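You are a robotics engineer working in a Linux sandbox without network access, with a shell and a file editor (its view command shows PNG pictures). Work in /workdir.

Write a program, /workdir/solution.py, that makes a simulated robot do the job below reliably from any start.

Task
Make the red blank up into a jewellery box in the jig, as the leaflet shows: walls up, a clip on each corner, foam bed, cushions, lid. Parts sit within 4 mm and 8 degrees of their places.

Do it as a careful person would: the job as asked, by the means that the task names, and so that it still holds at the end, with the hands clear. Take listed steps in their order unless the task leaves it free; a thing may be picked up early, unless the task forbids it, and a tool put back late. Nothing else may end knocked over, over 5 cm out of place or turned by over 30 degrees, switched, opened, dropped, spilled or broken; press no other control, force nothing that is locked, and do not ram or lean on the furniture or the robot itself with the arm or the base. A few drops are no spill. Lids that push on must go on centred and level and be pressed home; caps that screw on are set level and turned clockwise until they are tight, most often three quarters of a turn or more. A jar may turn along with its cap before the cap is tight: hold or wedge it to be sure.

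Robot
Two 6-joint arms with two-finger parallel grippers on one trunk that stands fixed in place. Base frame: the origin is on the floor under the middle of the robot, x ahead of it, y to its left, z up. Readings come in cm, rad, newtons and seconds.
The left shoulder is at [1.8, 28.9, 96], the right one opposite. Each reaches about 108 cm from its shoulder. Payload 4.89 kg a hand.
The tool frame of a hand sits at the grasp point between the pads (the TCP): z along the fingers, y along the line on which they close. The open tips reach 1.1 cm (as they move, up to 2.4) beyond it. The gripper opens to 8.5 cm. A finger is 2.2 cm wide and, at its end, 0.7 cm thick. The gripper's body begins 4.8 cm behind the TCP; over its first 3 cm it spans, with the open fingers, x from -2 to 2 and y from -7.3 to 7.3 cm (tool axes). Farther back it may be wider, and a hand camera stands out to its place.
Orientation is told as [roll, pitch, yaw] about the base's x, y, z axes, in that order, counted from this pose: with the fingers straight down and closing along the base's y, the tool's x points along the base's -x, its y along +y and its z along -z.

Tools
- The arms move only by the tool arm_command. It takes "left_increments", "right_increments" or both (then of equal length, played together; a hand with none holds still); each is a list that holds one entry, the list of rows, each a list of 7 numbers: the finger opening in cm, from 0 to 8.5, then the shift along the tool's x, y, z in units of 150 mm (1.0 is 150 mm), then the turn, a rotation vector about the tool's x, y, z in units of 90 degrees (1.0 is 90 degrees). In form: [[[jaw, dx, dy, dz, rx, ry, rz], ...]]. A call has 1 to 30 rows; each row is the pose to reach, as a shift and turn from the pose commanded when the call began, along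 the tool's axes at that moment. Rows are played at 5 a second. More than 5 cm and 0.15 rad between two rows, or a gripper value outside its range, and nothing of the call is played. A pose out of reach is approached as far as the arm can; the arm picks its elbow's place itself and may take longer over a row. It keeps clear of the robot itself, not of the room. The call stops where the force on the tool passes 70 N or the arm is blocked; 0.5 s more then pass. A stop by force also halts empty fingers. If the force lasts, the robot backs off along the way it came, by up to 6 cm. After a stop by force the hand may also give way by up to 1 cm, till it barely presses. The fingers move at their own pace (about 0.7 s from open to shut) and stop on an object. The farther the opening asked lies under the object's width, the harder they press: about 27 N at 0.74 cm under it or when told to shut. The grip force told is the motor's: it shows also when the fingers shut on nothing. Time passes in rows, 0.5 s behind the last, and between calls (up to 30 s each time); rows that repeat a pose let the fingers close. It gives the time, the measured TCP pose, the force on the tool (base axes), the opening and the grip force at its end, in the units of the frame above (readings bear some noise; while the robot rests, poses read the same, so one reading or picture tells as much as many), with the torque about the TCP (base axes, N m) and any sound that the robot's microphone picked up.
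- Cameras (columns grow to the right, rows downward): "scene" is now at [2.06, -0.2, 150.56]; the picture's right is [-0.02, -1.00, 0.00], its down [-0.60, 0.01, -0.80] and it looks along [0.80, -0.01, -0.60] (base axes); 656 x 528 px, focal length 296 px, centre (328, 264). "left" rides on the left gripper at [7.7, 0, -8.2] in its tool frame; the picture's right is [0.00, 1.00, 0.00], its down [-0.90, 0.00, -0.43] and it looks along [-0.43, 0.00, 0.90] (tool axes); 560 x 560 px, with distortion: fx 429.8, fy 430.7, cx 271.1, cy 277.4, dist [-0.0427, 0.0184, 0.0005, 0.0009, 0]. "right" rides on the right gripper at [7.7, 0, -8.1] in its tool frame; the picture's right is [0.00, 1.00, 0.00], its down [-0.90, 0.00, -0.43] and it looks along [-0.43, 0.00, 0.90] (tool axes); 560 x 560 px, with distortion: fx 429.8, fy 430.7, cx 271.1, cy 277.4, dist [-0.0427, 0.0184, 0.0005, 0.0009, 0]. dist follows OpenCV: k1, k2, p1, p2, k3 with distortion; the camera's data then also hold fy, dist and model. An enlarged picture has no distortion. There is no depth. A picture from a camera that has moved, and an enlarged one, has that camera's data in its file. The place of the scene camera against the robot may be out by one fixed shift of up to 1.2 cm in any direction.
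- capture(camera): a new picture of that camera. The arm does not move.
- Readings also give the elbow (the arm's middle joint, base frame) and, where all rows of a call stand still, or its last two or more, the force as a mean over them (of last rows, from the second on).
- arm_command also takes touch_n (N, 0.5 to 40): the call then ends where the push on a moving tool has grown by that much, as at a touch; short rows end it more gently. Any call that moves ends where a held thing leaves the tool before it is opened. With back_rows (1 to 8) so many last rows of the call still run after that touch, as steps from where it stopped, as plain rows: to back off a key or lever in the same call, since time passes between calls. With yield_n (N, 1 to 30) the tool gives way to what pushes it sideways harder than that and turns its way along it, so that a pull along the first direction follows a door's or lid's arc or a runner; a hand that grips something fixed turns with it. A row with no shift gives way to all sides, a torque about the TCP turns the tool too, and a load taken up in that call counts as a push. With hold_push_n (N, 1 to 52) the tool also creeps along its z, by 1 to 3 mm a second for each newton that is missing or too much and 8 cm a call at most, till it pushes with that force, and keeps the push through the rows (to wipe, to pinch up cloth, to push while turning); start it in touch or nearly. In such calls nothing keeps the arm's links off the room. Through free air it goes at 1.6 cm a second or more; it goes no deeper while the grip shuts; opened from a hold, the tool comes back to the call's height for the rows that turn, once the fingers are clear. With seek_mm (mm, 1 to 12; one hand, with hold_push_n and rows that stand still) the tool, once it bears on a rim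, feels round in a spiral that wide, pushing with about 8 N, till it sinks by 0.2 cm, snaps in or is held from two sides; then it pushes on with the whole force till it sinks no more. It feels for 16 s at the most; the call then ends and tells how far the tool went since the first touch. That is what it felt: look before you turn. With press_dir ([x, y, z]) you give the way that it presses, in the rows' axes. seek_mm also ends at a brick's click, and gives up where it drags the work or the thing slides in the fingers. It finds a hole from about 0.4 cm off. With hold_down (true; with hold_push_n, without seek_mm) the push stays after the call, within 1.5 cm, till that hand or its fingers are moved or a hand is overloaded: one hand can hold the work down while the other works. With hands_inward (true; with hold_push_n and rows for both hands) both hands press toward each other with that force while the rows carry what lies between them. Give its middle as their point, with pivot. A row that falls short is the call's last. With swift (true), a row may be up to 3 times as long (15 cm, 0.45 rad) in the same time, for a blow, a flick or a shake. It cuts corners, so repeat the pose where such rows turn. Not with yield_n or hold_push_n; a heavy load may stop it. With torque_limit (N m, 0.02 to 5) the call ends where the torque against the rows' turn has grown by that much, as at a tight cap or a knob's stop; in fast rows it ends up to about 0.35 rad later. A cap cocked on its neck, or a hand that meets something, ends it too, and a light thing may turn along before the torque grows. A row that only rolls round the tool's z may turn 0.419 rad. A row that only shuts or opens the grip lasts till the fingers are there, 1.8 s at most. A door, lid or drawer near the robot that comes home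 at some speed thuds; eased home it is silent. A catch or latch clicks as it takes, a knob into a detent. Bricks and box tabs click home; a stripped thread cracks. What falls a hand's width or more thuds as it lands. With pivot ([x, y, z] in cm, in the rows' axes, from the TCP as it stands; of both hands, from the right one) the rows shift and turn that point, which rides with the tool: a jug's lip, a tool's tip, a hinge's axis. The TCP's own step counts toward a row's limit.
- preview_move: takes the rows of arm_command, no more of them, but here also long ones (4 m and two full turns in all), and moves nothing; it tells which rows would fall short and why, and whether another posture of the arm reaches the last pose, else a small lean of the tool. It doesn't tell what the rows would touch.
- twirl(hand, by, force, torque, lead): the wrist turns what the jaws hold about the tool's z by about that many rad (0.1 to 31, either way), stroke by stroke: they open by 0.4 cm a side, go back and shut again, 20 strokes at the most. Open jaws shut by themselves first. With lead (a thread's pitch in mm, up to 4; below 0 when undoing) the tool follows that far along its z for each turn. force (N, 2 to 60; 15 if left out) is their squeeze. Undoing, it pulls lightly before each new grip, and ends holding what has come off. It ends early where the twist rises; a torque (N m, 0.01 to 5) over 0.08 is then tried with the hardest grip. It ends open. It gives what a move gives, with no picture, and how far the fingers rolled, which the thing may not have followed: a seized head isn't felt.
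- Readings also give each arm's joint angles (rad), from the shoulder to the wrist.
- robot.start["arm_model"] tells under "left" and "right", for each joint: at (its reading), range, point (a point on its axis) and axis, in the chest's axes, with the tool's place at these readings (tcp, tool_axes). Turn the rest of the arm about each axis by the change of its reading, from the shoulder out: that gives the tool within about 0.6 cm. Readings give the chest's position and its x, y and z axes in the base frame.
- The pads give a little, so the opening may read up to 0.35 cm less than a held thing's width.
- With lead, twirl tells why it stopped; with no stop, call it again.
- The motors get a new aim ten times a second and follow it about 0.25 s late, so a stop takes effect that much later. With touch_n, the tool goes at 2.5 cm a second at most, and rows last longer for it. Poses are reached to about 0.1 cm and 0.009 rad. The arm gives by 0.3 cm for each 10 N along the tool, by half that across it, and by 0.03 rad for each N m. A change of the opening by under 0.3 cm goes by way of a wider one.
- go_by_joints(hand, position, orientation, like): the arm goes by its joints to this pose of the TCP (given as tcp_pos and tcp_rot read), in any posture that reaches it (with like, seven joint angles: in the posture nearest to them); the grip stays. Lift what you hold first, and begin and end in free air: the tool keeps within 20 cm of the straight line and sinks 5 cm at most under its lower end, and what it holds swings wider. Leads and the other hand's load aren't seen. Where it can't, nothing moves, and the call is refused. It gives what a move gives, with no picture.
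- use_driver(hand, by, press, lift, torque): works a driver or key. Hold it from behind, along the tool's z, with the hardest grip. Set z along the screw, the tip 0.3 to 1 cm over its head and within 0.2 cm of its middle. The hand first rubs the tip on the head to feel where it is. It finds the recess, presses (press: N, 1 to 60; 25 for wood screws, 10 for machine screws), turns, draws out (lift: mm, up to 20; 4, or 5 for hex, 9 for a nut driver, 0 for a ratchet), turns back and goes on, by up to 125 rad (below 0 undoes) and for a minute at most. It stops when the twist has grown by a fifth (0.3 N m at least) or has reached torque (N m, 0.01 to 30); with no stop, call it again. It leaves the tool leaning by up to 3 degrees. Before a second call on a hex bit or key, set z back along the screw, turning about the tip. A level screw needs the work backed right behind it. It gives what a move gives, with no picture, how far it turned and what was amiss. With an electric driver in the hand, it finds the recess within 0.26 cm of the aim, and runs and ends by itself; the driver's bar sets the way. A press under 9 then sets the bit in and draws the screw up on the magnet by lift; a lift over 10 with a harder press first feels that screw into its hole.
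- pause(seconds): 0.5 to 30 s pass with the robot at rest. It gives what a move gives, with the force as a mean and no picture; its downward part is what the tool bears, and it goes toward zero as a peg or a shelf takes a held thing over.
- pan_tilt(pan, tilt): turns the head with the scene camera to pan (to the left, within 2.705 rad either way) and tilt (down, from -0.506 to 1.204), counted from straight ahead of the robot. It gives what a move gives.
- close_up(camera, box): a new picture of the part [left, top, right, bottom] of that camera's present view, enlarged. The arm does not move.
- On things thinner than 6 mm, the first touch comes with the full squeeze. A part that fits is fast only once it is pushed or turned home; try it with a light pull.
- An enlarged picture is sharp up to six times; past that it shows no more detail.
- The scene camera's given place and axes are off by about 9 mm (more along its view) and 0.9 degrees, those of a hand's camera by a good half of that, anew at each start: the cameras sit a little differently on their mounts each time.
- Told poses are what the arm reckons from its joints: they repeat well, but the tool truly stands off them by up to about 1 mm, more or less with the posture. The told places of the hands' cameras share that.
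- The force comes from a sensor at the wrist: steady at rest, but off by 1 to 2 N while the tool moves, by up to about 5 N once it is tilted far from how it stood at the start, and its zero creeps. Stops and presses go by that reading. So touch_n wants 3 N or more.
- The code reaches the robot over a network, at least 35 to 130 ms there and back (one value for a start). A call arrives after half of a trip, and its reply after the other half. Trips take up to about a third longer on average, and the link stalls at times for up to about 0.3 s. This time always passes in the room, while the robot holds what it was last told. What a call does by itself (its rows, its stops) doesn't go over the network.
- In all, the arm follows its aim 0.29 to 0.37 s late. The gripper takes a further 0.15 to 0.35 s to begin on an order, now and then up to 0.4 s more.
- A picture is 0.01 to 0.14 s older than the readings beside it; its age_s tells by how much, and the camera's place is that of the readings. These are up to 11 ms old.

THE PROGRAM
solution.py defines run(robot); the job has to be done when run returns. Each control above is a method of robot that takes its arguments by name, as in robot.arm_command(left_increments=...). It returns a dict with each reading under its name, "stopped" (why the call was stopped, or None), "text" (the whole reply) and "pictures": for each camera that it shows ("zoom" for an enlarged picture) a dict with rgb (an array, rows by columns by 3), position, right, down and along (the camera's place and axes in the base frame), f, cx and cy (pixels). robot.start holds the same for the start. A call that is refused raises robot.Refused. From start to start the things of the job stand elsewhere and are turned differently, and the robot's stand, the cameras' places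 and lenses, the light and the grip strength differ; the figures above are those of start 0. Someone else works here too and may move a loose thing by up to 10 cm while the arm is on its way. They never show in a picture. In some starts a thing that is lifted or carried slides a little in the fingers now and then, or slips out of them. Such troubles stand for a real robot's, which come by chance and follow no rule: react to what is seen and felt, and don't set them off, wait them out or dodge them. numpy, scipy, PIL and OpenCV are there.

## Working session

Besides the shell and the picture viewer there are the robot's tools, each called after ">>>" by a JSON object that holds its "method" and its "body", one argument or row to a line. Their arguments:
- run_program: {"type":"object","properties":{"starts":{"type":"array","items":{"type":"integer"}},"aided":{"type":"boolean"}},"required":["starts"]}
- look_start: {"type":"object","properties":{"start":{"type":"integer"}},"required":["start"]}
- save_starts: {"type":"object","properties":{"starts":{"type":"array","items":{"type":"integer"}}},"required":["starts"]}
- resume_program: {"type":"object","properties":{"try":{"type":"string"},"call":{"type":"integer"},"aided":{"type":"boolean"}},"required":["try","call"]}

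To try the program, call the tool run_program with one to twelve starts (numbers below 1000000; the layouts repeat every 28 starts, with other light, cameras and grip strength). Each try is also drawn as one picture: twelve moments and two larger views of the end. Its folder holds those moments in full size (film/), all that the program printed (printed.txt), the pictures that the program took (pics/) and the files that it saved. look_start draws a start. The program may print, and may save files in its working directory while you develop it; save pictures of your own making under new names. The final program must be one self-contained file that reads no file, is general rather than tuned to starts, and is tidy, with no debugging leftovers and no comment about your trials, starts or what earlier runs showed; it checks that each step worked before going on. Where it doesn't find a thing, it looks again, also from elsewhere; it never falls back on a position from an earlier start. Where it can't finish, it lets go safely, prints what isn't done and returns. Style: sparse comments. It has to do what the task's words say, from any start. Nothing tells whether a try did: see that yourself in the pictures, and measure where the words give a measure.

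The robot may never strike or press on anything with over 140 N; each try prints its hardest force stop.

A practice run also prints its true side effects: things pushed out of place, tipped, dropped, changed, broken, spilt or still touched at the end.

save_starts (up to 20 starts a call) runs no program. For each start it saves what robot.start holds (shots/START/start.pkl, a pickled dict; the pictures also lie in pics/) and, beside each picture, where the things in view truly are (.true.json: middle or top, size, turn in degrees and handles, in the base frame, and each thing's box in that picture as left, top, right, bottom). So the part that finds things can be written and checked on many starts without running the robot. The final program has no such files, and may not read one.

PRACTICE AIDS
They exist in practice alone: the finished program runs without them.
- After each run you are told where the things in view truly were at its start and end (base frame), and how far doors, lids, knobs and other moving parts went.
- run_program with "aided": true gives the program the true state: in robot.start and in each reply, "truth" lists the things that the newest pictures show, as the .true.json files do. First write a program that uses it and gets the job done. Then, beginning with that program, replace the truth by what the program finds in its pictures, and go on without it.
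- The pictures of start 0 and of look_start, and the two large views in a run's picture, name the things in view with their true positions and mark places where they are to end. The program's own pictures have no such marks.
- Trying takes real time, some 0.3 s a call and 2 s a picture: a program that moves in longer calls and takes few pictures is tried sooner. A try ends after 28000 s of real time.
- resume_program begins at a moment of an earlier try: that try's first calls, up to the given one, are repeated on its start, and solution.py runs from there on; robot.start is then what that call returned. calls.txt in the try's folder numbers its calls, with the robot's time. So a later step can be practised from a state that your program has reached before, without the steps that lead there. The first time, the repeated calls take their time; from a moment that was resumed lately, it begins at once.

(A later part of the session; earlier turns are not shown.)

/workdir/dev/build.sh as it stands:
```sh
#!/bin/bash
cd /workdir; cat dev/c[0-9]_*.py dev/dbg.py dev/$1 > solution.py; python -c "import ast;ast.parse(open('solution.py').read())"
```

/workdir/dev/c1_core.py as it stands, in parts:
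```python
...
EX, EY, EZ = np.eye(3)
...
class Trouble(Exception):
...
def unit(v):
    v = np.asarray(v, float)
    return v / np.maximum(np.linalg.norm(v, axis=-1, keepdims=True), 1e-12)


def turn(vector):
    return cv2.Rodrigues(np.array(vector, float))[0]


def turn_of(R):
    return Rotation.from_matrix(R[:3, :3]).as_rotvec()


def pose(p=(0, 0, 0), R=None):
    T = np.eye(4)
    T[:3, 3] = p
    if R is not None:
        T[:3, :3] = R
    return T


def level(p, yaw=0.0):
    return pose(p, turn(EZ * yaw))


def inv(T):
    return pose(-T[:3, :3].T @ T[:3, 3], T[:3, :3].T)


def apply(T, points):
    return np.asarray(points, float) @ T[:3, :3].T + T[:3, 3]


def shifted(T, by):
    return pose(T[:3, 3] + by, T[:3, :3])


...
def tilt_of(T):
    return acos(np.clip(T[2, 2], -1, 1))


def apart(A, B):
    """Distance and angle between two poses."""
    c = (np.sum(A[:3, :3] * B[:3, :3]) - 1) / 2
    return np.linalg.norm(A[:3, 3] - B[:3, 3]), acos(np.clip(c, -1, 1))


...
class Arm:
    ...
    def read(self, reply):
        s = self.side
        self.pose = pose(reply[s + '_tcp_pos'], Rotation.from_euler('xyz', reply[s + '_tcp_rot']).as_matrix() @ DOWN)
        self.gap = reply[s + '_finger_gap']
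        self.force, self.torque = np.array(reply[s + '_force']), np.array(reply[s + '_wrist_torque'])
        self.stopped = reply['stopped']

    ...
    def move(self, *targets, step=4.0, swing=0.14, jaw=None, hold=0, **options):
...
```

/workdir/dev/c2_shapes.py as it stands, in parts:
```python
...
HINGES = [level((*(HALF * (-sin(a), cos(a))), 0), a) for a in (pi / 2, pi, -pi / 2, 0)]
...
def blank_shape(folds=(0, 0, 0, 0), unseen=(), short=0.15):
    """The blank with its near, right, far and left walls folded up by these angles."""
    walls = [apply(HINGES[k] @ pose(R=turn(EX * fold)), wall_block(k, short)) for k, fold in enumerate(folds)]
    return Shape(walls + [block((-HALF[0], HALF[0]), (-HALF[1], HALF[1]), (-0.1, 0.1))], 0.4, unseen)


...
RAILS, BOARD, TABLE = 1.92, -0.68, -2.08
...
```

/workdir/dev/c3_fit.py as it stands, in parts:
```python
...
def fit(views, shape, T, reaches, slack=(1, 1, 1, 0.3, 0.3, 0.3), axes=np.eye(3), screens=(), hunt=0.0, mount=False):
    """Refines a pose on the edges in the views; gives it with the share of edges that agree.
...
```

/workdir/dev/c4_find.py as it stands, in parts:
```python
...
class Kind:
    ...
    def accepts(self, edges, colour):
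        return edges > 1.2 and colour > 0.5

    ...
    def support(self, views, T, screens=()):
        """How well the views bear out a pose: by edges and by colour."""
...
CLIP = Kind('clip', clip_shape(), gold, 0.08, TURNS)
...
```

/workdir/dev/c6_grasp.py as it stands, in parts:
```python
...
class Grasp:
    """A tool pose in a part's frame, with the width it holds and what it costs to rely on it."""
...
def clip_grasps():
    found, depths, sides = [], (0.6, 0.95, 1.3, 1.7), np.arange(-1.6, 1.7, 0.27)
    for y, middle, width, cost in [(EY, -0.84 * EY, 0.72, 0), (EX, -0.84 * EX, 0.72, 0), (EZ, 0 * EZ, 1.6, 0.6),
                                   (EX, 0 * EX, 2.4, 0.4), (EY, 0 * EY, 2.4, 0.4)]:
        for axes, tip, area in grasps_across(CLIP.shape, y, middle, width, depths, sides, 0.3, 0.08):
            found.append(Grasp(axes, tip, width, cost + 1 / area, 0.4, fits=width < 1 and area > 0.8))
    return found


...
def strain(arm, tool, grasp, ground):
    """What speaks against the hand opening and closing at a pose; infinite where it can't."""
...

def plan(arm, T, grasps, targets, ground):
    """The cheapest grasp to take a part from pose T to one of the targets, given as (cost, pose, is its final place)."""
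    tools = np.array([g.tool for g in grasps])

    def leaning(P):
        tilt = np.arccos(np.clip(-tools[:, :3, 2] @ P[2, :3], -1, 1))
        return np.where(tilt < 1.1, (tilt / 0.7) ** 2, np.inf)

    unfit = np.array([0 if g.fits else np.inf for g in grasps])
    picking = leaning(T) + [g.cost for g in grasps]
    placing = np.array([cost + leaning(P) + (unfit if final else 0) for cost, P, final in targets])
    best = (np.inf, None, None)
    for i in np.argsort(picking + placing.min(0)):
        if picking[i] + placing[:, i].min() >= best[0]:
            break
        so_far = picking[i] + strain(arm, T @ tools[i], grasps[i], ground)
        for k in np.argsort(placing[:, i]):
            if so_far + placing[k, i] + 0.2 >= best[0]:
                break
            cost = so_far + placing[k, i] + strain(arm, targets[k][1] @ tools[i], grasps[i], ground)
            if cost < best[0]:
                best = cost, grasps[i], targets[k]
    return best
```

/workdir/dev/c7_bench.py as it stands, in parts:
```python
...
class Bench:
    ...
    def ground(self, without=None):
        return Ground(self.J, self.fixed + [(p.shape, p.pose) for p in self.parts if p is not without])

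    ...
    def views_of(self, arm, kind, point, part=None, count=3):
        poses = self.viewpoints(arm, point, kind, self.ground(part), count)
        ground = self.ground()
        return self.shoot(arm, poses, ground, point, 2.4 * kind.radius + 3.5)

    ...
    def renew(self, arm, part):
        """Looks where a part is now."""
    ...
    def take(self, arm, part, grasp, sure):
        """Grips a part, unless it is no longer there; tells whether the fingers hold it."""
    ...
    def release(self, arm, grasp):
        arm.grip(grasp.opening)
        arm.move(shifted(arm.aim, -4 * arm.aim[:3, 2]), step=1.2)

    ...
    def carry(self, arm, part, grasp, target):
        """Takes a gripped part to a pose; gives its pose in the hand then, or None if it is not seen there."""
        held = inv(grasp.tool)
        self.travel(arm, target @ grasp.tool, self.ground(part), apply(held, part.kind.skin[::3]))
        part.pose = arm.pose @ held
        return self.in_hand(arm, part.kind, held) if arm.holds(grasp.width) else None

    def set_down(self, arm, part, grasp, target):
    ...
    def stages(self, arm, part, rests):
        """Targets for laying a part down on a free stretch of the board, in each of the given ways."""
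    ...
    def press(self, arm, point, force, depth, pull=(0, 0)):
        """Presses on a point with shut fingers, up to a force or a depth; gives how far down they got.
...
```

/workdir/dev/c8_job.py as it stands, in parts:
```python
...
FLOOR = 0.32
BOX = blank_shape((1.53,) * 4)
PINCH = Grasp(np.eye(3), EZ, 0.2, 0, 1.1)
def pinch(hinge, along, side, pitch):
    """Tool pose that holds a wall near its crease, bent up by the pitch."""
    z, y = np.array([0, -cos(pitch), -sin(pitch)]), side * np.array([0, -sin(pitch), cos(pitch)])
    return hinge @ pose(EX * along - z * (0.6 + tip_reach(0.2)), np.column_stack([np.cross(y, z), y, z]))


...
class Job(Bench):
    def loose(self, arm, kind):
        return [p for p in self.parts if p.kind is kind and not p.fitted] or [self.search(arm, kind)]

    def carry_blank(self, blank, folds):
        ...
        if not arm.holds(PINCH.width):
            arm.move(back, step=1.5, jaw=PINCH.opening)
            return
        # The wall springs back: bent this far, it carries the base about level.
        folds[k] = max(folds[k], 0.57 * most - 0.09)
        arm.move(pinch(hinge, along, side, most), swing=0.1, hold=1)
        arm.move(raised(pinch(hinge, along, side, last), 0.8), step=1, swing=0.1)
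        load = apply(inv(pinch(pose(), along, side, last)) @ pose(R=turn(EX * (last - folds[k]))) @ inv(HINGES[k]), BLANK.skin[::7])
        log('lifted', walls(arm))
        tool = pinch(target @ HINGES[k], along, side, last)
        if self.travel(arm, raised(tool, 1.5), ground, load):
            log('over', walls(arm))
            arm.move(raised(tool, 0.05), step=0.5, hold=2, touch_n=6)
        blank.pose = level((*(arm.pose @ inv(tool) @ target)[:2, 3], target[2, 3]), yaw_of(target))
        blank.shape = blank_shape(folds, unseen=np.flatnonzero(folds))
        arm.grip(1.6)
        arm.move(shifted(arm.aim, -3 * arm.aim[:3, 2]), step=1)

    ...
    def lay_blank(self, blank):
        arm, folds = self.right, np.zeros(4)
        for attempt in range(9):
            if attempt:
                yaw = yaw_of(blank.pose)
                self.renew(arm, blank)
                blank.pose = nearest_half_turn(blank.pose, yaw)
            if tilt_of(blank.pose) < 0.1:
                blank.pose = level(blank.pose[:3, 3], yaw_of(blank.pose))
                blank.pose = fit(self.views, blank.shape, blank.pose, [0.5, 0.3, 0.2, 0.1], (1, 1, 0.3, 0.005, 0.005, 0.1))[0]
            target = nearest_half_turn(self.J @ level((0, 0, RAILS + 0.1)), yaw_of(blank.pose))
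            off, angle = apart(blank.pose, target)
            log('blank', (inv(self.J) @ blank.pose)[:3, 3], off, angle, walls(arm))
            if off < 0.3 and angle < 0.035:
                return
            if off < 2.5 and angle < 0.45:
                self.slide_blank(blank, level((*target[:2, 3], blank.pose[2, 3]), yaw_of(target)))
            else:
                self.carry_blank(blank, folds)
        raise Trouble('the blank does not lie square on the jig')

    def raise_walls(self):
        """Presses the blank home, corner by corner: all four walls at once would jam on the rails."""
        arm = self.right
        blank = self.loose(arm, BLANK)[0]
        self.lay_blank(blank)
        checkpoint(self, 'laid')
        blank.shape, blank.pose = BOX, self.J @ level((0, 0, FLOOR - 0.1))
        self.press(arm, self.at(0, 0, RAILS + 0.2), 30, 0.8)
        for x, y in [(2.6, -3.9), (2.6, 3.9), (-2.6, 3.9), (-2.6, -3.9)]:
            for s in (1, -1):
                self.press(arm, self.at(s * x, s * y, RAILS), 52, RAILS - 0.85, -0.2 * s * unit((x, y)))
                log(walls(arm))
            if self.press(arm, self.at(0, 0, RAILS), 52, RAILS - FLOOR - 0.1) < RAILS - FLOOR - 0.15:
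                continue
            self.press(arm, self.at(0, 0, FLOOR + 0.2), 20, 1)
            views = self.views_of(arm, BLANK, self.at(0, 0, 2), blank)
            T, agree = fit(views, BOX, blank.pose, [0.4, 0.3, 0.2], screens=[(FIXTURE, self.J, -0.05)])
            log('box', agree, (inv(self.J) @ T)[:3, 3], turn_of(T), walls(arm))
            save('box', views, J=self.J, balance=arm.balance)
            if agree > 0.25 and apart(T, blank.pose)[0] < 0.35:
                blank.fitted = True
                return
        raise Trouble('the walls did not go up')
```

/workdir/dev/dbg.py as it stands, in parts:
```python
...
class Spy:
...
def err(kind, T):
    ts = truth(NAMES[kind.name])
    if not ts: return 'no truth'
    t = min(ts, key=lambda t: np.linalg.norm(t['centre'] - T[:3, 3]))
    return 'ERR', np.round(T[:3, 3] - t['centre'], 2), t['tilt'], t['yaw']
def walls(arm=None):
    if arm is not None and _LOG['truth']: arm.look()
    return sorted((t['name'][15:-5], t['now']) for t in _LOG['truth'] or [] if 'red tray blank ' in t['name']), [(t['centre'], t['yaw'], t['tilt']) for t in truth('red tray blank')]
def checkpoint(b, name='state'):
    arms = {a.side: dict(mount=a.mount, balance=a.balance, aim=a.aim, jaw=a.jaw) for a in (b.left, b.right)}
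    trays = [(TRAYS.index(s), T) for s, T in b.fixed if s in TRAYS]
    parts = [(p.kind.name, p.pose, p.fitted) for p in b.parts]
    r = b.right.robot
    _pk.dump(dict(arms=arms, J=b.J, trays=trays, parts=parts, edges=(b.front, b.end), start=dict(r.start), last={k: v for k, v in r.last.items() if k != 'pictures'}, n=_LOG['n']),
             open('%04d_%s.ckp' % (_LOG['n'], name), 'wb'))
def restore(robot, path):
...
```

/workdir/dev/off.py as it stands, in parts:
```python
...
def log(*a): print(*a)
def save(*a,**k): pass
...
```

>>> {"method": "run_program", "body": {
  "starts": [0,1,4,5,8,13],
  "aided": true
}}

```text
start 0: the program ran to its end; ended at 300 s after 164 calls; force stops 1, the hardest at 70 N; side effects: none; picture: runs/016_start0/film.png
truly, at the start (base frame, cm): red tray blank middle [84.2, 9.0, 77.1], turned -90.0 degrees; corner clip middle [70.9, -11.7, 73.8], turned -165.0 degrees; corner clip middle [93.7, -39.7, 75.2], turned 28.0 degrees; corner clip middle [75.5, -4.3, 75.2], turned -116.0 degrees; corner clip middle [86.1, -26.1, 75.2], turned -93.0 degrees; foam bed middle [80.3, -45.8, 75.2], turned 110.0 degrees; ring cushion middle [99.5, -34.2, 75.0], turned 103.0 degrees; ring cushion middle [87.4, -31.8, 75.7], turned 104.0 degrees; ribboned lid middle [84.5, 31.0, 76.1], turned -173.0 degrees; red tray blank near wall middle [77.7, 9.0, 77.1], turned to -0.0 degrees (shut 90.0, open 0.0); red tray blank left wall middle [84.2, 17.0, 77.1], turned to -0.0 degrees (shut 90.0, open 0.0); red tray blank right wall middle [84.2, 1.0, 77.1], turned to -0.0 degrees (shut 90.0, open 0.0); red tray blank far wall middle [90.7, 9.0, 77.1], turned to -0.0 degrees (shut 90.0, open 0.0)
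truly, at the end (base frame, cm): red tray blank middle [86.2, -11.5, 75.3], turned -90.0 degrees; corner clip middle [70.9, -11.7, 73.8], turned -165.0 degrees; corner clip middle [93.7, -39.7, 75.2], turned 28.0 degrees; corner clip middle [75.5, -4.3, 75.2], turned -115.0 degrees; corner clip middle [86.1, -26.1, 75.2], turned -93.0 degrees; foam bed middle [80.3, -45.8, 75.2], turned 110.0 degrees; ring cushion middle [99.5, -34.2, 75.0], turned 103.0 degrees; ring cushion middle [87.4, -31.8, 75.7], turned 104.0 degrees; ribboned lid middle [84.5, 31.0, 76.1], turned -173.0 degrees; red tray blank right wall middle [86.2, -18.1, 76.8], turned to 86.3 degrees (shut 90.0, open 0.0); red tray blank near wall middle [81.2, -11.5, 76.8], turned to 88.6 degrees (shut 90.0, open 0.0); red tray blank far wall middle [91.3, -11.5, 76.8], turned to 85.2 degrees (shut 90.0, open 0.0); forming jig middle [86.2, -11.5, 75.7], turned -90.0 degrees; red tray blank left wall middle [86.2, -4.9, 76.8], turned to 88.3 degrees (shut 90.0, open 0.0); plywood board middle [84.2, -9.0, 75.0], turned -90.0 degrees; taped tray middle [104.0, -11.5, 73.9], turned -86.0 degrees
truly, parts that move: red tray blank near wall turns from 90 (shut) to 0 (open) degrees: -0 at the start, -0 to 89.7 on the way, 88.6 at the end; red tray blank left wall turns from 90 (shut) to 0 (open) degrees: -0 at the start, -0 to 88.3 on the way, 88.3 at the end; red tray blank right wall turns from 90 (shut) to 0 (open) degrees: -0 at the start, -0 to 86.6 on the way, 86.3 at the end; red tray blank far wall turns from 90 (shut) to 0 (open) degrees: -0 at the start, -0 to 85.2 on the way, 85.2 at the end; front right blank near short wall turns from 0 (shut) to 90 (open) degrees: 0 at the start, 0 to 0 on the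 way, 0 at the end; front right blank right long wall turns from 0 (shut) to 90 (open) degrees: 0 at the start, 0 to 0 on the way, 0 at the end; front left blank near short wall turns from 0 (shut) to 90 (open) degrees: 0 at the start, 0 to 0 on the way, 0 at the end

start 1: the program ran to its end; ended at 323 s after 167 calls; force stops 1, the hardest at 70 N; side effects: none; picture: runs/016_start1/film.png
truly, at the start (base frame, cm): red tray blank middle [84.2, -1.0, 77.1], turned -90.0 degrees; corner clip middle [97.0, -49.4, 74.2], turned -90.0 degrees; corner clip middle [76.4, -27.5, 75.2], turned 43.0 degrees; corner clip middle [97.3, -44.1, 74.2], turned -111.0 degrees; corner clip middle [87.3, -40.7, 75.2], turned 73.0 degrees; foam bed middle [90.2, -59.4, 75.2], turned 177.0 degrees; ring cushion middle [81.5, -35.0, 75.7], turned -101.0 degrees; ring cushion middle [99.3, -22.8, 75.8], turned -87.0 degrees; ribboned lid middle [85.9, 17.1, 76.1], turned -22.0 degrees; red tray blank near wall middle [77.7, -1.0, 77.1], turned to -0.0 degrees (shut 90.0, open 0.0); red tray blank left wall middle [84.2, 7.0, 77.1], turned to -0.0 degrees (shut 90.0, open 0.0); red tray blank right wall middle [84.2, -9.0, 77.1], turned to -0.0 degrees (shut 90.0, open 0.0)
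truly, at the end (base frame, cm): red tray blank middle [86.3, -21.5, 75.3], turned -90.0 degrees; corner clip middle [76.4, -27.5, 75.2], turned 43.0 degrees; corner clip middle [97.3, -44.1, 74.2], turned -111.0 degrees; corner clip middle [87.3, -40.7, 75.2], turned 73.0 degrees; ring cushion middle [81.5, -35.0, 75.7], turned -101.0 degrees; ring cushion middle [99.3, -22.8, 75.8], turned -87.0 degrees; ribboned lid middle [85.9, 17.1, 76.1], turned -22.0 degrees; red tray blank right wall middle [86.3, -28.1, 76.8], turned to 86.6 degrees (shut 90.0, open 0.0); red tray blank near wall middle [81.2, -21.5, 76.8], turned to 85.4 degrees (shut 90.0, open 0.0); red tray blank far wall middle [91.3, -21.5, 76.8], turned to 88.4 degrees (shut 90.0, open 0.0); forming jig middle [86.2, -21.5, 75.7], turned -90.0 degrees; red tray blank left wall middle [86.3, -15.0, 76.8], turned to 88.1 degrees (shut 90.0, open 0.0); plywood board middle [84.2, -19.0, 75.0], turned -90.0 degrees; taped tray middle [104.0, -21.5, 73.9], turned -86.0 degrees; maroon box lid middle [104.0, -36.0, 73.8], turned -93.0 degrees; front right blank near short wall middle [98.5, -5.6, 73.1], turned to 0.0 degrees (shut 0.0, open 90.0)
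truly, parts that move: red tray blank near wall turns from 90 (shut) to 0 (open) degrees: -0 at the start, -0 to 86.3 on the way, 85.4 at the end; red tray blank left wall turns from 90 (shut) to 0 (open) degrees: -0 at the start, -0 to 88.1 on the way, 88.1 at the end; red tray blank right wall turns from 90 (shut) to 0 (open) degrees: -0 at the start, -0 to 86.8 on the way, 86.6 at the end; red tray blank far wall turns from 90 (shut) to 0 (open) degrees: -0 at the start, -0 to 89 on the way, 88.4 at the end; front right blank near short wall turns from 0 (shut) to 90 (open) degrees: 0 at the start, 0 to 0 on the way, 0 at the end; front right blank right long wall turns from 0 (shut) to 90 (open) degrees: 0 at the start, 0 to 0 on the way, 0 at the end; front left blank near short wall turns from 0 (shut) to 90 (open) degrees: 0 at the start, 0 to 0 on the way, 0 at the end

start 4: the program ran to its end; ended at 270 s after 151 calls; force stops 0; side effects: none; picture: runs/016_start4/film.png
truly, at the start (base frame, cm): red tray blank middle [79.2, 19.0, 77.1], turned -90.0 degrees; corner clip middle [88.7, -31.6, 75.2], turned 1.0 degrees; corner clip middle [81.4, -24.8, 75.2], turned 73.0 degrees; corner clip middle [95.1, -5.2, 74.4], turned -129.0 degrees; foam bed middle [75.9, -39.8, 75.2], turned 32.0 degrees; ring cushion middle [88.8, -16.5, 75.7], turned 103.0 degrees; ring cushion middle [70.2, -20.6, 75.7], turned -92.0 degrees; ribboned lid middle [81.5, 44.8, 75.9], turned 133.0 degrees; red tray blank near wall middle [72.7, 19.0, 77.1], turned to -0.0 degrees (shut 90.0, open 0.0); red tray blank left wall middle [79.2, 27.0, 77.1], turned to -0.0 degrees (shut 90.0, open 0.0); red tray blank right wall middle [79.2, 11.0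, 77.1], turned to -0.0 degrees (shut 90.0, open 0.0); red tray blank far wall middle [85.7, 19.0, 77.1], turned to -0.0 degrees (shut 90.0, open 0.0); plywood board middle [79.2, 1.0, 75.0], turned -90.0 degrees; front left blank near short wall middle [93.5, 30.6, 73.1], turned to 0.0 degrees (shut 0.0, open 90.0); forming jig middle [81.2, -1.5, 75.7], turned -90.0 degrees; front right blank near short wall middle [93.5, 14.4, 73.1], turned to 0.0 degrees (shut 0.0, open 90.0)
truly, at the end (base frame, cm): red tray blank middle [81.2, -1.5, 75.3], turned -90.0 degrees; corner clip middle [88.7, -31.6, 75.2], turned 1.0 degrees; corner clip middle [81.4, -24.8, 75.2], turned 73.0 degrees; corner clip middle [97.7, 5.4, 73.8], turned -75.0 degrees; corner clip middle [95.1, -5.2, 74.4], turned -129.0 degrees; foam bed middle [75.9, -39.8, 75.2], turned 32.0 degrees; ring cushion middle [88.8, -16.5, 75.7], turned 103.0 degrees; ring cushion middle [70.2, -20.6, 75.7], turned -92.0 degrees; ribboned lid middle [81.5, 44.8, 75.9], turned 133.0 degrees; red tray blank right wall middle [81.2, -8.1, 76.8], turned to 85.7 degrees (shut 90.0, open 0.0); red tray blank far wall middle [86.3, -1.5, 76.8], turned to 85.7 degrees (shut 90.0, open 0.0); red tray blank near wall middle [76.2, -1.5, 76.8], turned to 88.1 degrees (shut 90.0, open 0.0); forming jig middle [81.2, -1.5, 75.7], turned -90.0 degrees; red tray blank left wall middle [81.2, 5.1, 76.8], turned to 88.9 degrees (shut 90.0, open 0.0); plywood board middle [79.2, 1.0, 75.0], turned -90.0 degrees; taped tray middle [98.8, -2.2, 73.9], turned -88.0 degrees
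truly, parts that move: red tray blank near wall turns from 90 (shut) to 0 (open) degrees: -0 at the start, -0 to 89.6 on the way, 88.1 at the end; red tray blank left wall turns from 90 (shut) to 0 (open) degrees: -0 at the start, -0 to 89.4 on the way, 88.9 at the end; red tray blank right wall turns from 90 (shut) to 0 (open) degrees: -0 at the start, -0 to 86.2 on the way, 85.7 at the end; red tray blank far wall turns from 90 (shut) to 0 (open) degrees: -0 at the start, -0 to 85.7 on the way, 85.7 at the end; front left blank near short wall turns from 0 (shut) to 90 (open) degrees: 0 at the start, 0 to 0 on the way, 0 at the end; front right blank near short wall turns from 0 (shut) to 90 (open) degrees: 0 at the start, 0 to 0 on the way, 0 at the end; front right blank right long wall turns from 0 (shut) to 90 (open) degrees: 0 at the start, 0 to 0 on the way, 0 at the end

start 5: the program ran to its end; ended at 292 s after 151 calls; force stops 1, the hardest at 70 N; side effects: none; picture: runs/016_start5/film.png
truly, at the start (base frame, cm): red tray blank middle [79.2, 14.0, 77.1], turned -90.0 degrees; corner clip middle [87.1, -34.3, 75.2], turned 93.0 degrees; corner clip middle [69.0, -16.1, 75.2], turned -52.0 degrees; corner clip middle [92.4, -18.3, 74.4], turned 124.0 degrees; corner clip middle [71.0, -10.6, 75.2], turned 59.0 degrees; foam bed middle [79.2, -37.5, 75.2], turned -90.0 degrees; ring cushion middle [70.1, -39.1, 75.7], turned -14.0 degrees; ring cushion middle [76.8, -49.6, 74.8], turned 80.0 degrees; ribboned lid middle [74.4, 33.5, 76.1], turned 108.0 degrees; red tray blank near wall middle [72.7, 14.0, 77.1], turned to -0.0 degrees (shut 90.0, open 0.0); red tray blank left wall middle [79.2, 22.0, 77.1], turned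 to -0.0 degrees (shut 90.0, open 0.0); red tray blank right wall middle [79.2, 6.0, 77.1], turned to -0.0 degrees (shut 90.0, open 0.0); red tray blank far wall middle [85.7, 14.0, 77.1], turned to -0.0 degrees (shut 90.0, open 0.0); forming jig middle [81.2, -6.5, 75.7], turned -90.0 degrees; plywood board middle [79.2, -4.0, 75.0], turned -90.0 degrees; front left blank near short wall middle [93.5, 25.6, 73.1], turned to 0.0 degrees (shut 0.0, open 90.0)
truly, at the end (base frame, cm): red tray blank middle [81.2, -6.5, 75.3], turned -90.0 degrees; corner clip middle [87.1, -34.3, 75.2], turned 93.0 degrees; corner clip middle [69.0, -16.1, 75.2], turned -52.0 degrees; corner clip middle [92.4, -18.3, 74.4], turned 124.0 degrees; corner clip middle [71.0, -10.6, 75.2], turned 59.0 degrees; foam bed middle [79.2, -37.5, 75.2], turned -90.0 degrees; ring cushion middle [70.1, -39.1, 75.7], turned -14.0 degrees; ribboned lid middle [74.4, 33.5, 76.1], turned 108.0 degrees; red tray blank near wall middle [76.2, -6.5, 76.8], turned to 88.4 degrees (shut 90.0, open 0.0); red tray blank left wall middle [81.2, 0.1, 76.8], turned to 88.8 degrees (shut 90.0, open 0.0); forming jig middle [81.2, -6.5, 75.7], turned -90.0 degrees; red tray blank far wall middle [86.3, -6.5, 76.8], turned to 85.4 degrees (shut 90.0, open 0.0); red tray blank right wall middle [81.2, -13.1, 76.8], turned to 85.9 degrees (shut 90.0, open 0.0); plywood board middle [79.2, -4.0, 75.0], turned -90.0 degrees; front right blank near short wall middle [93.5, 9.4, 73.1], turned to 0.0 degrees (shut 0.0, open 90.0); taped tray middle [99.0, -6.5, 73.9], turned -86.0 degrees
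truly, parts that move: red tray blank near wall turns from 90 (shut) to 0 (open) degrees: -0 at the start, -0 to 89.5 on the way, 88.4 at the end; red tray blank left wall turns from 90 (shut) to 0 (open) degrees: -0 at the start, -0 to 88.8 on the way, 88.8 at the end; red tray blank right wall turns from 90 (shut) to 0 (open) degrees: -0 at the start, -0 to 86.3 on the way, 85.9 at the end; red tray blank far wall turns from 90 (shut) to 0 (open) degrees: -0 at the start, -0 to 85.4 on the way, 85.4 at the end; front left blank near short wall turns from 0 (shut) to 90 (open) degrees: 0 at the start, 0 to 0 on the way, 0 at the end; front right blank near short wall turns from 0 (shut) to 90 (open) degrees: 0 at the start, 0 to 0 on the way, 0 at the end; front right blank right long wall turns from 0 (shut) to 90 (open) degrees: 0 at the start, 0 to 0 on the way, 0 at the end

start 8: the program ran to its end; ended at 311 s after 162 calls; force stops 1, the hardest at 70 N; side effects: none; picture: runs/016_start8/film.png
truly, at the start (base frame, cm): red tray blank middle [84.2, 9.0, 77.1], turned -90.0 degrees; corner clip middle [75.6, -13.7, 75.2], turned 25.0 degrees; corner clip middle [97.1, -10.7, 74.6], turned 102.0 degrees; corner clip middle [72.9, -22.1, 74.1], turned -26.0 degrees; corner clip middle [95.0, -36.9, 75.2], turned 66.0 degrees; foam bed middle [78.1, -43.5, 75.2], turned -155.0 degrees; ring cushion middle [79.7, -30.5, 75.7], turned 100.0 degrees; ring cushion middle [99.3, -29.6, 75.8], turned -51.0 degrees; ribboned lid middle [90.2, 29.2, 76.1], turned -154.0 degrees; red tray blank near wall middle [77.7, 9.0, 77.1], turned to -0.0 degrees (shut 90.0, open 0.0); red tray blank left wall middle [84.2, 17.0, 77.1], turned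 to -0.0 degrees (shut 90.0, open 0.0)
truly, at the end (base frame, cm): red tray blank middle [86.2, -11.5, 75.3], turned -90.0 degrees; corner clip middle [75.6, -13.7, 75.2], turned 25.0 degrees; corner clip middle [97.1, -10.7, 74.6], turned 102.0 degrees; corner clip middle [72.9, -22.1, 74.1], turned -26.0 degrees; corner clip middle [95.0, -36.9, 75.2], turned 66.0 degrees; foam bed middle [78.1, -43.5, 75.2], turned -155.0 degrees; ring cushion middle [79.7, -30.5, 75.7], turned 100.0 degrees; ring cushion middle [99.3, -29.6, 75.8], turned -51.0 degrees; ribboned lid middle [90.3, 29.2, 76.1], turned -154.0 degrees; red tray blank near wall middle [81.2, -11.5, 76.8], turned to 88.1 degrees (shut 90.0, open 0.0); red tray blank left wall middle [86.2, -4.9, 76.8], turned to 88.2 degrees (shut 90.0, open 0.0); forming jig middle [86.2, -11.5, 75.7], turned -90.0 degrees; red tray blank far wall middle [91.3, -11.5, 76.8], turned to 85.7 degrees (shut 90.0, open 0.0); plywood board middle [84.2, -9.0, 75.0], turned -90.0 degrees; red tray blank right wall middle [86.2, -18.1, 76.8], turned to 86.4 degrees (shut 90.0, open 0.0); front right blank near short wall middle [98.5, 4.5, 73.1], turned to 0.0 degrees (shut 0.0, open 90.0)
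truly, parts that move: red tray blank near wall turns from 90 (shut) to 0 (open) degrees: -0 at the start, -0 to 89.5 on the way, 88.1 at the end; red tray blank left wall turns from 90 (shut) to 0 (open) degrees: -0 at the start, -0 to 88.2 on the way, 88.2 at the end; red tray blank right wall turns from 90 (shut) to 0 (open) degrees: -0 at the start, -0 to 86.5 on the way, 86.4 at the end; red tray blank far wall turns from 90 (shut) to 0 (open) degrees: -0 at the start, -0 to 85.7 on the way, 85.7 at the end; front right blank near short wall turns from 0 (shut) to 90 (open) degrees: 0 at the start, 0 to 0 on the way, 0 at the end; front right blank right long wall turns from 0 (shut) to 90 (open) degrees: 0 at the start, 0 to 0 on the way, 0 at the end; front left blank near short wall turns from 0 (shut) to 90 (open) degrees: 0 at the start, 0 to 0 on the way, 0 at the end

start 13: the program ran to its end; ended at 302 s after 164 calls; force stops 0; side effects: none; picture: runs/016_start13/film.png
truly, at the start (base frame, cm): red tray blank middle [79.2, 19.0, 77.1], turned -90.0 degrees; corner clip middle [73.6, -20.8, 75.2], turned 171.0 degrees; corner clip middle [86.7, -31.8, 75.2], turned -139.0 degrees; corner clip middle [95.6, -15.7, 74.0], turned 1.0 degrees; corner clip middle [69.3, 8.4, 75.2], turned 87.0 degrees; foam bed middle [79.2, -32.5, 75.2], turned -90.0 degrees; ring cushion middle [69.7, -0.5, 75.7], turned -148.0 degrees; ring cushion middle [84.9, -18.8, 75.7], turned -141.0 degrees; ribboned lid middle [83.6, 42.3, 76.0], turned 141.0 degrees; red tray blank left wall middle [79.2, 27.0, 77.1], turned to -0.0 degrees (shut 90.0, open 0.0); red tray blank near wall middle [72.7, 19.0, 77.1], turned to -0.0 degrees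 (shut 90.0, open 0.0); red tray blank far wall middle [85.7, 19.0, 77.1], turned to -0.0 degrees (shut 90.0, open 0.0); red tray blank right wall middle [79.2, 11.0, 77.1], turned to -0.0 degrees (shut 90.0, open 0.0); front left blank near short wall middle [93.5, 30.6, 73.1], turned to 0.0 degrees (shut 0.0, open 90.0); front left blank left long wall middle [99.7, 37.0, 73.1], turned to 0.0 degrees (shut 0.0, open 90.0); front right blank near short wall middle [93.5, 14.4, 73.1], turned to 0.0 degrees (shut 0.0, open 90.0)
truly, at the end (base frame, cm): red tray blank middle [81.2, -1.5, 75.3], turned -90.0 degrees; corner clip middle [73.6, -20.8, 75.2], turned 171.0 degrees; corner clip middle [86.7, -31.8, 75.2], turned -139.0 degrees; corner clip middle [69.3, 8.4, 75.2], turned 87.0 degrees; foam bed middle [79.2, -32.5, 75.2], turned -90.0 degrees; ring cushion middle [69.7, -0.5, 75.7], turned -148.0 degrees; ring cushion middle [84.9, -18.8, 75.7], turned -141.0 degrees; ribboned lid middle [83.6, 42.3, 76.0], turned 141.0 degrees; red tray blank right wall middle [81.2, -8.1, 76.8], turned to 85.5 degrees (shut 90.0, open 0.0); red tray blank near wall middle [76.2, -1.5, 76.8], turned to 88.0 degrees (shut 90.0, open 0.0); red tray blank far wall middle [86.3, -1.5, 76.8], turned to 85.8 degrees (shut 90.0, open 0.0); forming jig middle [81.2, -1.5, 75.7], turned -90.0 degrees; red tray blank left wall middle [81.2, 5.1, 76.8], turned to 89.1 degrees (shut 90.0, open 0.0); plywood board middle [79.2, 1.0, 75.0], turned -90.0 degrees; taped tray middle [99.0, -1.5, 73.9], turned -86.0 degrees; maroon box lid middle [99.7, -18.4, 73.8], turned -91.0 degrees
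truly, parts that move: red tray blank left wall turns from 90 (shut) to 0 (open) degrees: -0 at the start, -0 to 89.1 on the way, 89.1 at the end; red tray blank near wall turns from 90 (shut) to 0 (open) degrees: -0 at the start, -0 to 89.5 on the way, 88 at the end; red tray blank far wall turns from 90 (shut) to 0 (open) degrees: -0 at the start, -0 to 85.8 on the way, 85.8 at the end; red tray blank right wall turns from 90 (shut) to 0 (open) degrees: -0 at the start, -0 to 85.7 on the way, 85.5 at the end; front left blank near short wall turns from 0 (shut) to 90 (open) degrees: 0 at the start, 0 to 0 on the way, 0 at the end; front left blank left long wall turns from 0 (shut) to 90 (open) degrees: 0 at the start, 0 to 0 on the way, 0 at the end; front right blank near short wall turns from 0 (shut) to 90 (open) degrees: 0 at the start, 0 to 0 on the way, 0 at the end; front right blank right long wall turns from 0 (shut) to 90 (open) degrees: 0 at the start, 0 to 0 on the way, 0 at the end
```

```bash
cd /workdir; for s in 0 1 5; do echo == $s; sed -n '/pinch/,$p' runs/016_start$s/log.txt | tr -d '[]' | cut -c1-210; done; for s in 4 8 13; do grep -E "blank|box|slid" runs/016_start$s/log.txt | tr -d '[]' | cut -c1-190; done
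```

```text
== 0
80 189s pinch 1.194 0 -5.05 1 0.44 0.44
86 209s lifted far -0.0 left -0.0 near 24.6 right -0.0 84.5 9.1 77.6 -88.0 1
88 215s over far -0.0 left -0.0 near 24.5 right -0.0 86.6 -11.4 78.5 -88.0 1
97 239s inspect blank 0.069 0.056 2.02 2.459 0.958 2 1.828 0.96 5 ERR 0.03 0.12 0.28 0 -88.0
98 241s blank 0.405 0.17 2.001 0.44 0.031 far -0.0 left -0.0 near 26.6 right 1.5 86.6 -11.4 77.1 -88.0 0
101 254s slid 0.5 0.1 4.9 0.009 0.038 0.0
108 276s inspect blank 0.0 0.0 2.001 2.374 0.967 0 1.796 0.963 4 ERR 0.11 0.06 0.04 0 -90.0
109 278s blank -0.017 0.012 1.961 0.063 0.004 far 0.3 left 1.4 near 26.6 right 1.4 86.1 -11.5 77.1 -90.0 0
117 300s press 0.0 0.0 2.12 0.5 0.9 29.9 0.879
126 319s press 2.6 -3.9 1.92 -3.4 0.1 22.3 1.289
128 322s far 35.6 left 20.5 near 26.8 right 34.4 85.8 -11.0 76.8 -91.0 4
137 340s press -2.6 3.9 1.92 -6.5 0.5 32.1 1.259
139 343s far 35.8 left 39.8 near 40.8 right 34.3 86.6 -11.7 76.7 -89.0 3
149 363s    right 87.03 -11.05 77.84 0.0 -0.042 0.204 F 0.1 -0.4 4.1 gap 0.0 17.7 stopped in row 3 (right hand): the force on the tool passed its limit at 70 N (the readings are 
149 363s press 0.0 0.0 1.92 -0.3 -0.6 3.6 1.719
156 376s press 0.0 0.0 0.52 -2.4 -0.8 27.6 0.359
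164 393s box 0.703 0.031 -0.018 0.184 -0.001 -0.003 -0.003 far 85.2 left 88.3 near 88.6 right 86.3 86.2 -11.5 75.3 -90.0 0
== 1
80 203s pinch 1.195 0 5.05 1 0.44 0.44
86 221s lifted far -0.0 left -0.0 near 24.5 right -0.0 84.8 -0.8 77.4 -89.0 1
88 227s over far -0.0 left -0.0 near 24.4 right -0.0 86.8 -21.3 78.1 -89.0 1
97 251s inspect blank 0.007 0.053 2.02 3.537 0.956 0 2.12 0.961 5 ERR -0.05 0.06 -0.14 0 -88.0
98 253s blank 0.586 0.226 2.024 0.628 0.028 far -0.0 left -0.0 near 26.4 right 1.5 86.8 -21.3 77.1 -88.0 0
101 266s slid 1.0 0.9 7.4 -0.129 0.102 0.001
108 288s inspect blank 0.0 0.0 2.024 2.703 0.954 2 -1.048 0.895 12 ERR 0.01 0.09 0.16 0 -90.0
109 290s blank 0.021 0.04 2.084 0.079 0.003 far 1.0 left 1.4 near 26.4 right 1.4 86.2 -21.5 77.1 -90.0 0
117 316s press -0.0 0.0 2.12 -2.8 -0.2 34.8 0.618
127 343s press 2.6 -3.9 1.92 -1.1 -3.3 35.6 1.078
129 347s far 39.1 left 22.2 near 26.8 right 38.5 85.8 -21.1 76.8 -91.0 5
140 373s press -2.6 3.9 1.92 -5.3 6.9 50.2 1.308
142 379s far 86.8 left 81.6 near 82.6 right 39.4 86.3 -21.7 75.9 -90.0 6
153 402s    right 87.27 -20.97 77.84 0.007 -0.033 0.085 F -2.5 -0.5 5.4 gap 0.0 13.3 stopped in row 3 (right hand): the force on the tool passed its limit at 70 N (the readings are 
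153 402s press -0.0 0.0 1.92 -2.4 -1.7 5.1 1.478
159 413s press -0.0 0.0 0.52 -2.2 -0.7 25.3 0.128
167 431s box 0.731 -0.023 0.011 0.275 0.007 0.004 -0.002 far 88.4 left 88.1 near 85.4 right 86.6 86.3 -21.5 75.3 -90.0 0
== 5
80 202s pinch 1.203 0 5.05 1 0.44 0.44
86 221s lifted far -0.0 left -0.0 near 24.1 right -0.0 79.3 14.0 77.6 -90.0 1
88 227s over far -0.0 left -0.0 near 24.0 right -0.0 81.4 -6.5 78.3 -91.0 1
97 250s inspect blank -0.058 0.021 2.02 2.952 0.965 1 2.526 0.963 4 ERR 0.07 -0.03 -0.1 0 -91.0
98 252s blank 0.205 0.088 1.935 0.239 0.01 far -0.0 left 0.9 near 26.2 right -0.0 81.4 -6.5 77.1 -91.0 0
105 276s press 0.0 0.0 2.12 -3.8 -1.5 30.8 0.504
114 303s press 2.6 -3.9 1.92 0.0 0.0 27.1 1.174
116 307s far 39.8 left 20.0 near 26.3 right 33.7 80.9 -6.0 76.8 -90.0 4
125 336s press -2.6 3.9 1.92 -4.8 1.7 34.8 1.174
127 341s far 40.0 left 41.1 near 42.6 right 33.5 81.6 -6.8 76.7 -89.0 3
137 367s    right 81.91 -6.02 77.78 0.0 -0.035 0.279 F 0.5 0.8 4.6 gap 0.0 25.9 stopped in row 2 (right hand): the force on the tool passed its limit at 70 N (the readings are 
137 367s press 0.0 0.0 1.92 0.7 -0.4 4.6 1.614
143 378s press 0.0 0.0 0.52 -2.6 -2.3 21.7 0.284
151 397s box 0.714 0.03 0.0 0.146 -0.005 -0.008 -0.001 far 85.4 left 88.8 near 88.4 right 85.9 81.2 -6.5 75.3 -90.0 0
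79 191s inspect blank -1.062 20.423 1.92 4.766 0.98 0 0.407 0.952 4 ERR 0.01 -0.02 -0.07 0 -90.0
80 193s blank -2.029 20.469 1.97 20.57 0.005 far -0.0 left -0.0 near -0.0 right -0.0 79.2 19.0 77.1 -90.0 0
97 241s inspect blank -0.018 0.003 2.02 2.66 0.966 4 -1.359 0.901 12 ERR 0.18 0.06 0.23 0 -89.0
98 243s blank 0.234 0.147 1.972 0.28 0.019 far -0.0 left -0.0 near 27.0 right 1.3 81.4 -1.4 77.1 -89.0 0
151 377s box 0.729 0.034 -0.054 0.196 -0.001 -0.007 -0.001 far 85.7 left 88.9 near 88.1 right 85.7 81.2 -1.5 75.3 -90.0 0
79 188s inspect blank -0.933 19.765 1.92 5.079 0.979 0 -0.186 0.942 13 ERR 0.01 -0.06 -0.04 0 -90.0
80 191s blank -2.108 20.52 1.945 20.628 0.004 far -0.0 left -0.0 near -0.0 right -0.0 84.2 9.0 77.1 -90.0 0
97 244s inspect blank 0.026 -0.038 2.02 3.109 0.96 1 -0.777 0.939 4 ERR 0.12 -0.14 0.1 0 -89.0
98 246s blank 0.305 0.051 1.964 0.314 0.014 far -0.0 left -0.0 near 27.4 right 1.1 86.4 -11.4 77.1 -89.0 0
101 258s slid 0.8 -0.4 7.5 -0.074 0.008 -0.02
108 278s inspect blank 0.0 0.0 1.964 2.791 0.959 0 2.297 0.958 3 ERR 0.02 -0.05 0.01 0 -90.0
109 280s blank 0.031 0.04 1.984 0.061 0.006 far 1.4 left 1.5 near 27.4 right 1.4 86.2 -11.5 77.1 -90.0 0
162 402s box 0.765 0.067 -0.021 0.174 0.001 -0.01 -0.008 far 85.7 left 88.2 near 88.1 right 86.4 86.2 -11.5 75.3 -90.0 0
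79 191s inspect blank -1.127 20.458 1.92 4.633 0.979 0 -0.245 0.935 6 ERR 0.11 -0.13 -0.04 0 -90.0
80 193s blank -2.021 20.477 1.972 20.576 0.0 far -0.0 left -0.0 near -0.0 right -0.0 79.2 19.0 77.1 -90.0 0
97 238s inspect blank 0.004 0.024 2.02 3.02 0.967 3 -1.099 0.906 13 ERR 0.12 -0.11 0.22 0 -89.0
98 240s blank 0.379 0.108 1.976 0.396 0.022 far -0.0 left -0.0 near 25.5 right 1.5 81.6 -1.4 77.1 -89.0 0
101 253s slid 1.4 0.6 5.2 -0.136 0.034 -0.0
108 276s inspect blank 0.0 0.0 1.976 3.087 0.967 1 2.407 0.968 5 ERR 0.14 -0.11 0.16 0 -90.0
109 278s blank 0.041 0.004 2.03 0.043 0.004 far 0.8 left 1.5 near 25.5 right 1.5 81.2 -1.5 77.1 -90.0 0
164 413s box 0.721 0.049 -0.026 0.171 0.008 -0.005 -0.002 far 85.8 left 89.1 near 88.0 right 85.5 81.2 -1.5 75.3 -90.0 0
```

```bash
cd /workdir/dev; python - <<'E'
s=open('c8_job.py').read()
s=s.replace("52, RAILS - 0.85, -0.2 * s * unit((x, y)))","45, RAILS - 0.5, -0.2 * s * unit((x, y)))")
s=s.replace("tool = pinch(target @ HINGES[k], along, side, last)","tool = pinch(target @ HINGES[k] @ pose(EY * 0.3), along, side, last)")
s=s.replace("BOX = blank_shape((1.53,) * 4)","BOX = blank_shape((pi / 2,) * 4)")
s=s.replace("T, agree = fit(views, BOX, blank.pose,","T, agree = fit(views, blank_shape((1.52,) * 4), blank.pose,")
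s=s.replace("if agree > 0.25 and","if agree > 0.4 and")
s=s.replace("                log(walls(arm))\n","")
s=s.replace("        log('lifted', walls(arm))\n","").replace("            log('over', walls(arm))\n","").replace("off, angle, walls(arm))","off, angle, walls())").replace("turn_of(T), walls(arm))","turn_of(T), walls())")
s=s.replace("        checkpoint(self, 'laid')\n","")
s+='''
    def bring(self, part, grasps, seats, rests):
        """Grips a part so that it can go to one of its seats; where it lies badly, lays it down anew first."""
        arm, tried, before = self.right, [], None
        for attempt in range(12):
            self.renew(arm, part)
            targets = [(-attempt, seat, True) for seat in seats] + self.stages(arm, part, rests)
            cost, grasp, target = plan(arm, part.pose, grasps, targets, self.ground(part), tried)
            if grasp is None:
                break
            tool = part.pose @ grasp.tool
            log('plan', cost, target[0], (inv(self.J) @ target[1])[:3, 3], 'width', grasp.width, 'leans', pi - tilt_of(tool), pi - tilt_of(target[1] @ grasp.tool), 'strains', strain(arm, tool, grasp, self.ground(part)), strain(arm, target[1] @ grasp.tool, grasp, self.ground(part)))
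            sure, before = before is not None and apart(before, part.pose)[0] < 0.2, part.pose
            if not self.take(arm, part, grasp, sure):
                tried += [tool] * sure
            elif target[2]:
                return grasp, target[1]
            else:
                self.set_down(arm, part, grasp, target[1])
        raise Trouble(f'a {part.kind.name} could not be picked up')

    def seated(self, part, seat):
        """Looks whether a part sits in its seat."""
        part.pose = seat
        views, screens = self.views_of(self.right, part.kind, seat[:3, 3], part), self.screens(seat[:3, 3], part)
        T = fit(views, part.shape, seat, [0.4, 0.25, 0.15, 0.1], (0.3, 0.3, 0.3, 0.1, 0.1, 0.1), screens=screens)[0]
        support, (off, angle) = part.kind.support(views, T, screens), apart(T, seat)
        log('seated', part.kind.name, support, (T - seat)[:3, 3], angle, err(part.kind, seat))
        save('seated', views, kind=part.kind.name, seat=seat, J=self.J, balance=self.right.balance)
        part.fitted = part.kind.accepts(*support) and off < 0.28 and angle < 0.1
        return part.fitted

    def push_clip(self, part, grasp, seat):
        """Catches both walls from outside, draws them upright and pushes the clip down over them."""
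        arm, outward = self.right, seat[:3, :3] @ (-1, -1, 0)

        def at(out, up):
            return shifted(seat, out * outward + up * EZ)

        held = self.carry(arm, part, grasp, at(0.35, 2.4))
        if held is None:
            return False
        arm.robot.verbose = True
        arm.move(at(0.35, 1.9) @ inv(held), step=0.5, hold=2)
        arm.move(at(0.35, 1.0) @ inv(held), step=0.2, hold=2, touch_n=4)
        log(apply(inv(seat), (arm.pose @ held)[:3, 3]), walls(arm)[0], err(CLIP, arm.pose @ held))
        arm.move(at(0, 1.0) @ inv(held), step=0.12, hold=2)
        log(apply(inv(seat), (arm.pose @ held)[:3, 3]), walls(arm)[0], err(CLIP, arm.pose @ held))
        for up in (0.7, 0.4, 0.1, -0.2):
            arm.move(at(0, up) @ inv(held), step=0.15, hold=2)
            log(apply(inv(seat), (arm.pose @ held)[:3, 3]), walls(arm)[0], err(CLIP, arm.pose @ held))
        part.pose = seat
        self.release(arm, grasp)
        self.press(arm, apply(seat, (-0.75, -0.75, 1.0)), 15, 0.6)
        arm.robot.verbose = False
        return True

    def fit_clips(self):
        arm, grasps = self.right, clip_grasps()
        seats = [self.J @ level((4.18 * x, 5.68 * y, FLOOR + 2.33), atan2(y, x) + 0.75 * pi) for x, y in [(1, 1), (1, -1), (-1, 1), (-1, -1)]]
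        rests = [(7, np.eye(3)), (12, turn(EX * pi / 2)), (12, turn(-EY * pi / 2)), (17, turn(EX * pi))]
        for _ in range(10):
            part = min(self.loose(arm, CLIP), key=lambda p: tilt_of(p.pose))
            grasp, seat = self.bring(part, grasps, seats, rests)
            if self.push_clip(part, grasp, seat) and self.seated(part, seat):
                seats = [other for other in seats if other is not seat]
            checkpoint(self, 'clip')
            if not seats:
                return
        raise Trouble('a corner is without its clip')
'''
open('c8_job.py','w').write(s)
s=open('c6_grasp.py').read()
s=s.replace("""            found.append(Grasp(axes, tip, width, cost + 1 / area, 0.4, fits=width < 1 and area > 0.8))""","""            fits = width < 1 and area > 0.75 and axes[2, 2] < -0.85 and tip[2] - 1.1 * abs(axes[2, 0]) > -0.36
            hidden = axes[:, 0] @ (1, 1, 0) > 0
            found.append(Grasp(axes, tip, width, cost + 1 / area + 0.3 * hidden, 0.4, fits))""")
s=s.replace("(0.6, 0.95, 1.3, 1.7), np.arange","(0.6, 0.85, 1.1, 1.4, 1.7), np.arange")
s=s.replace("def plan(arm, T, grasps, targets, ground):","def plan(arm, T, grasps, targets, ground, tried=()):")
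s=s.replace("""    picking = leaning(T) + [g.cost for g in grasps]
""","""    picking = leaning(T) + [g.cost for g in grasps]
    for tool in tried:
        picking += 3 * np.exp(-np.linalg.norm(abs(T @ tools)[:, :3, :3] - abs(tool)[:3, :3], axis=(1, 2)) ** 2 / 0.1)
""")
open('c6_grasp.py','w').write(s)
E
cat > e_4.py <<'E'
def run(robot):
    robot = Spy(robot)
    b = restore(robot, '/workdir/runs/016_start13/0164_walls.ckp')
    b.fit_clips()
E
ls ../runs/016_start13/*.ckp; tail -1 ../runs/016_start13/calls.txt; ./build.sh e_4.py; cat > t18.py <<'E'
from off import *
t=time.time(); G=clip_grasps(); print(len(G),sum(g.fits for g in G),time.time()-t)
import collections
print(collections.Counter((round(np.degrees(pi-tilt_of(g.tool)))) for g in G if g.fits))
E
python t18.py
```

```text
../runs/016_start13/0079_survey.ckp
../runs/016_start13/0109_laid.ckp
../runs/016_start13/0164_walls.ckp
164 301.8 s close_up
4220 40 0.9017565250396729
Counter({0: 22, 15: 16, 30: 2})
```

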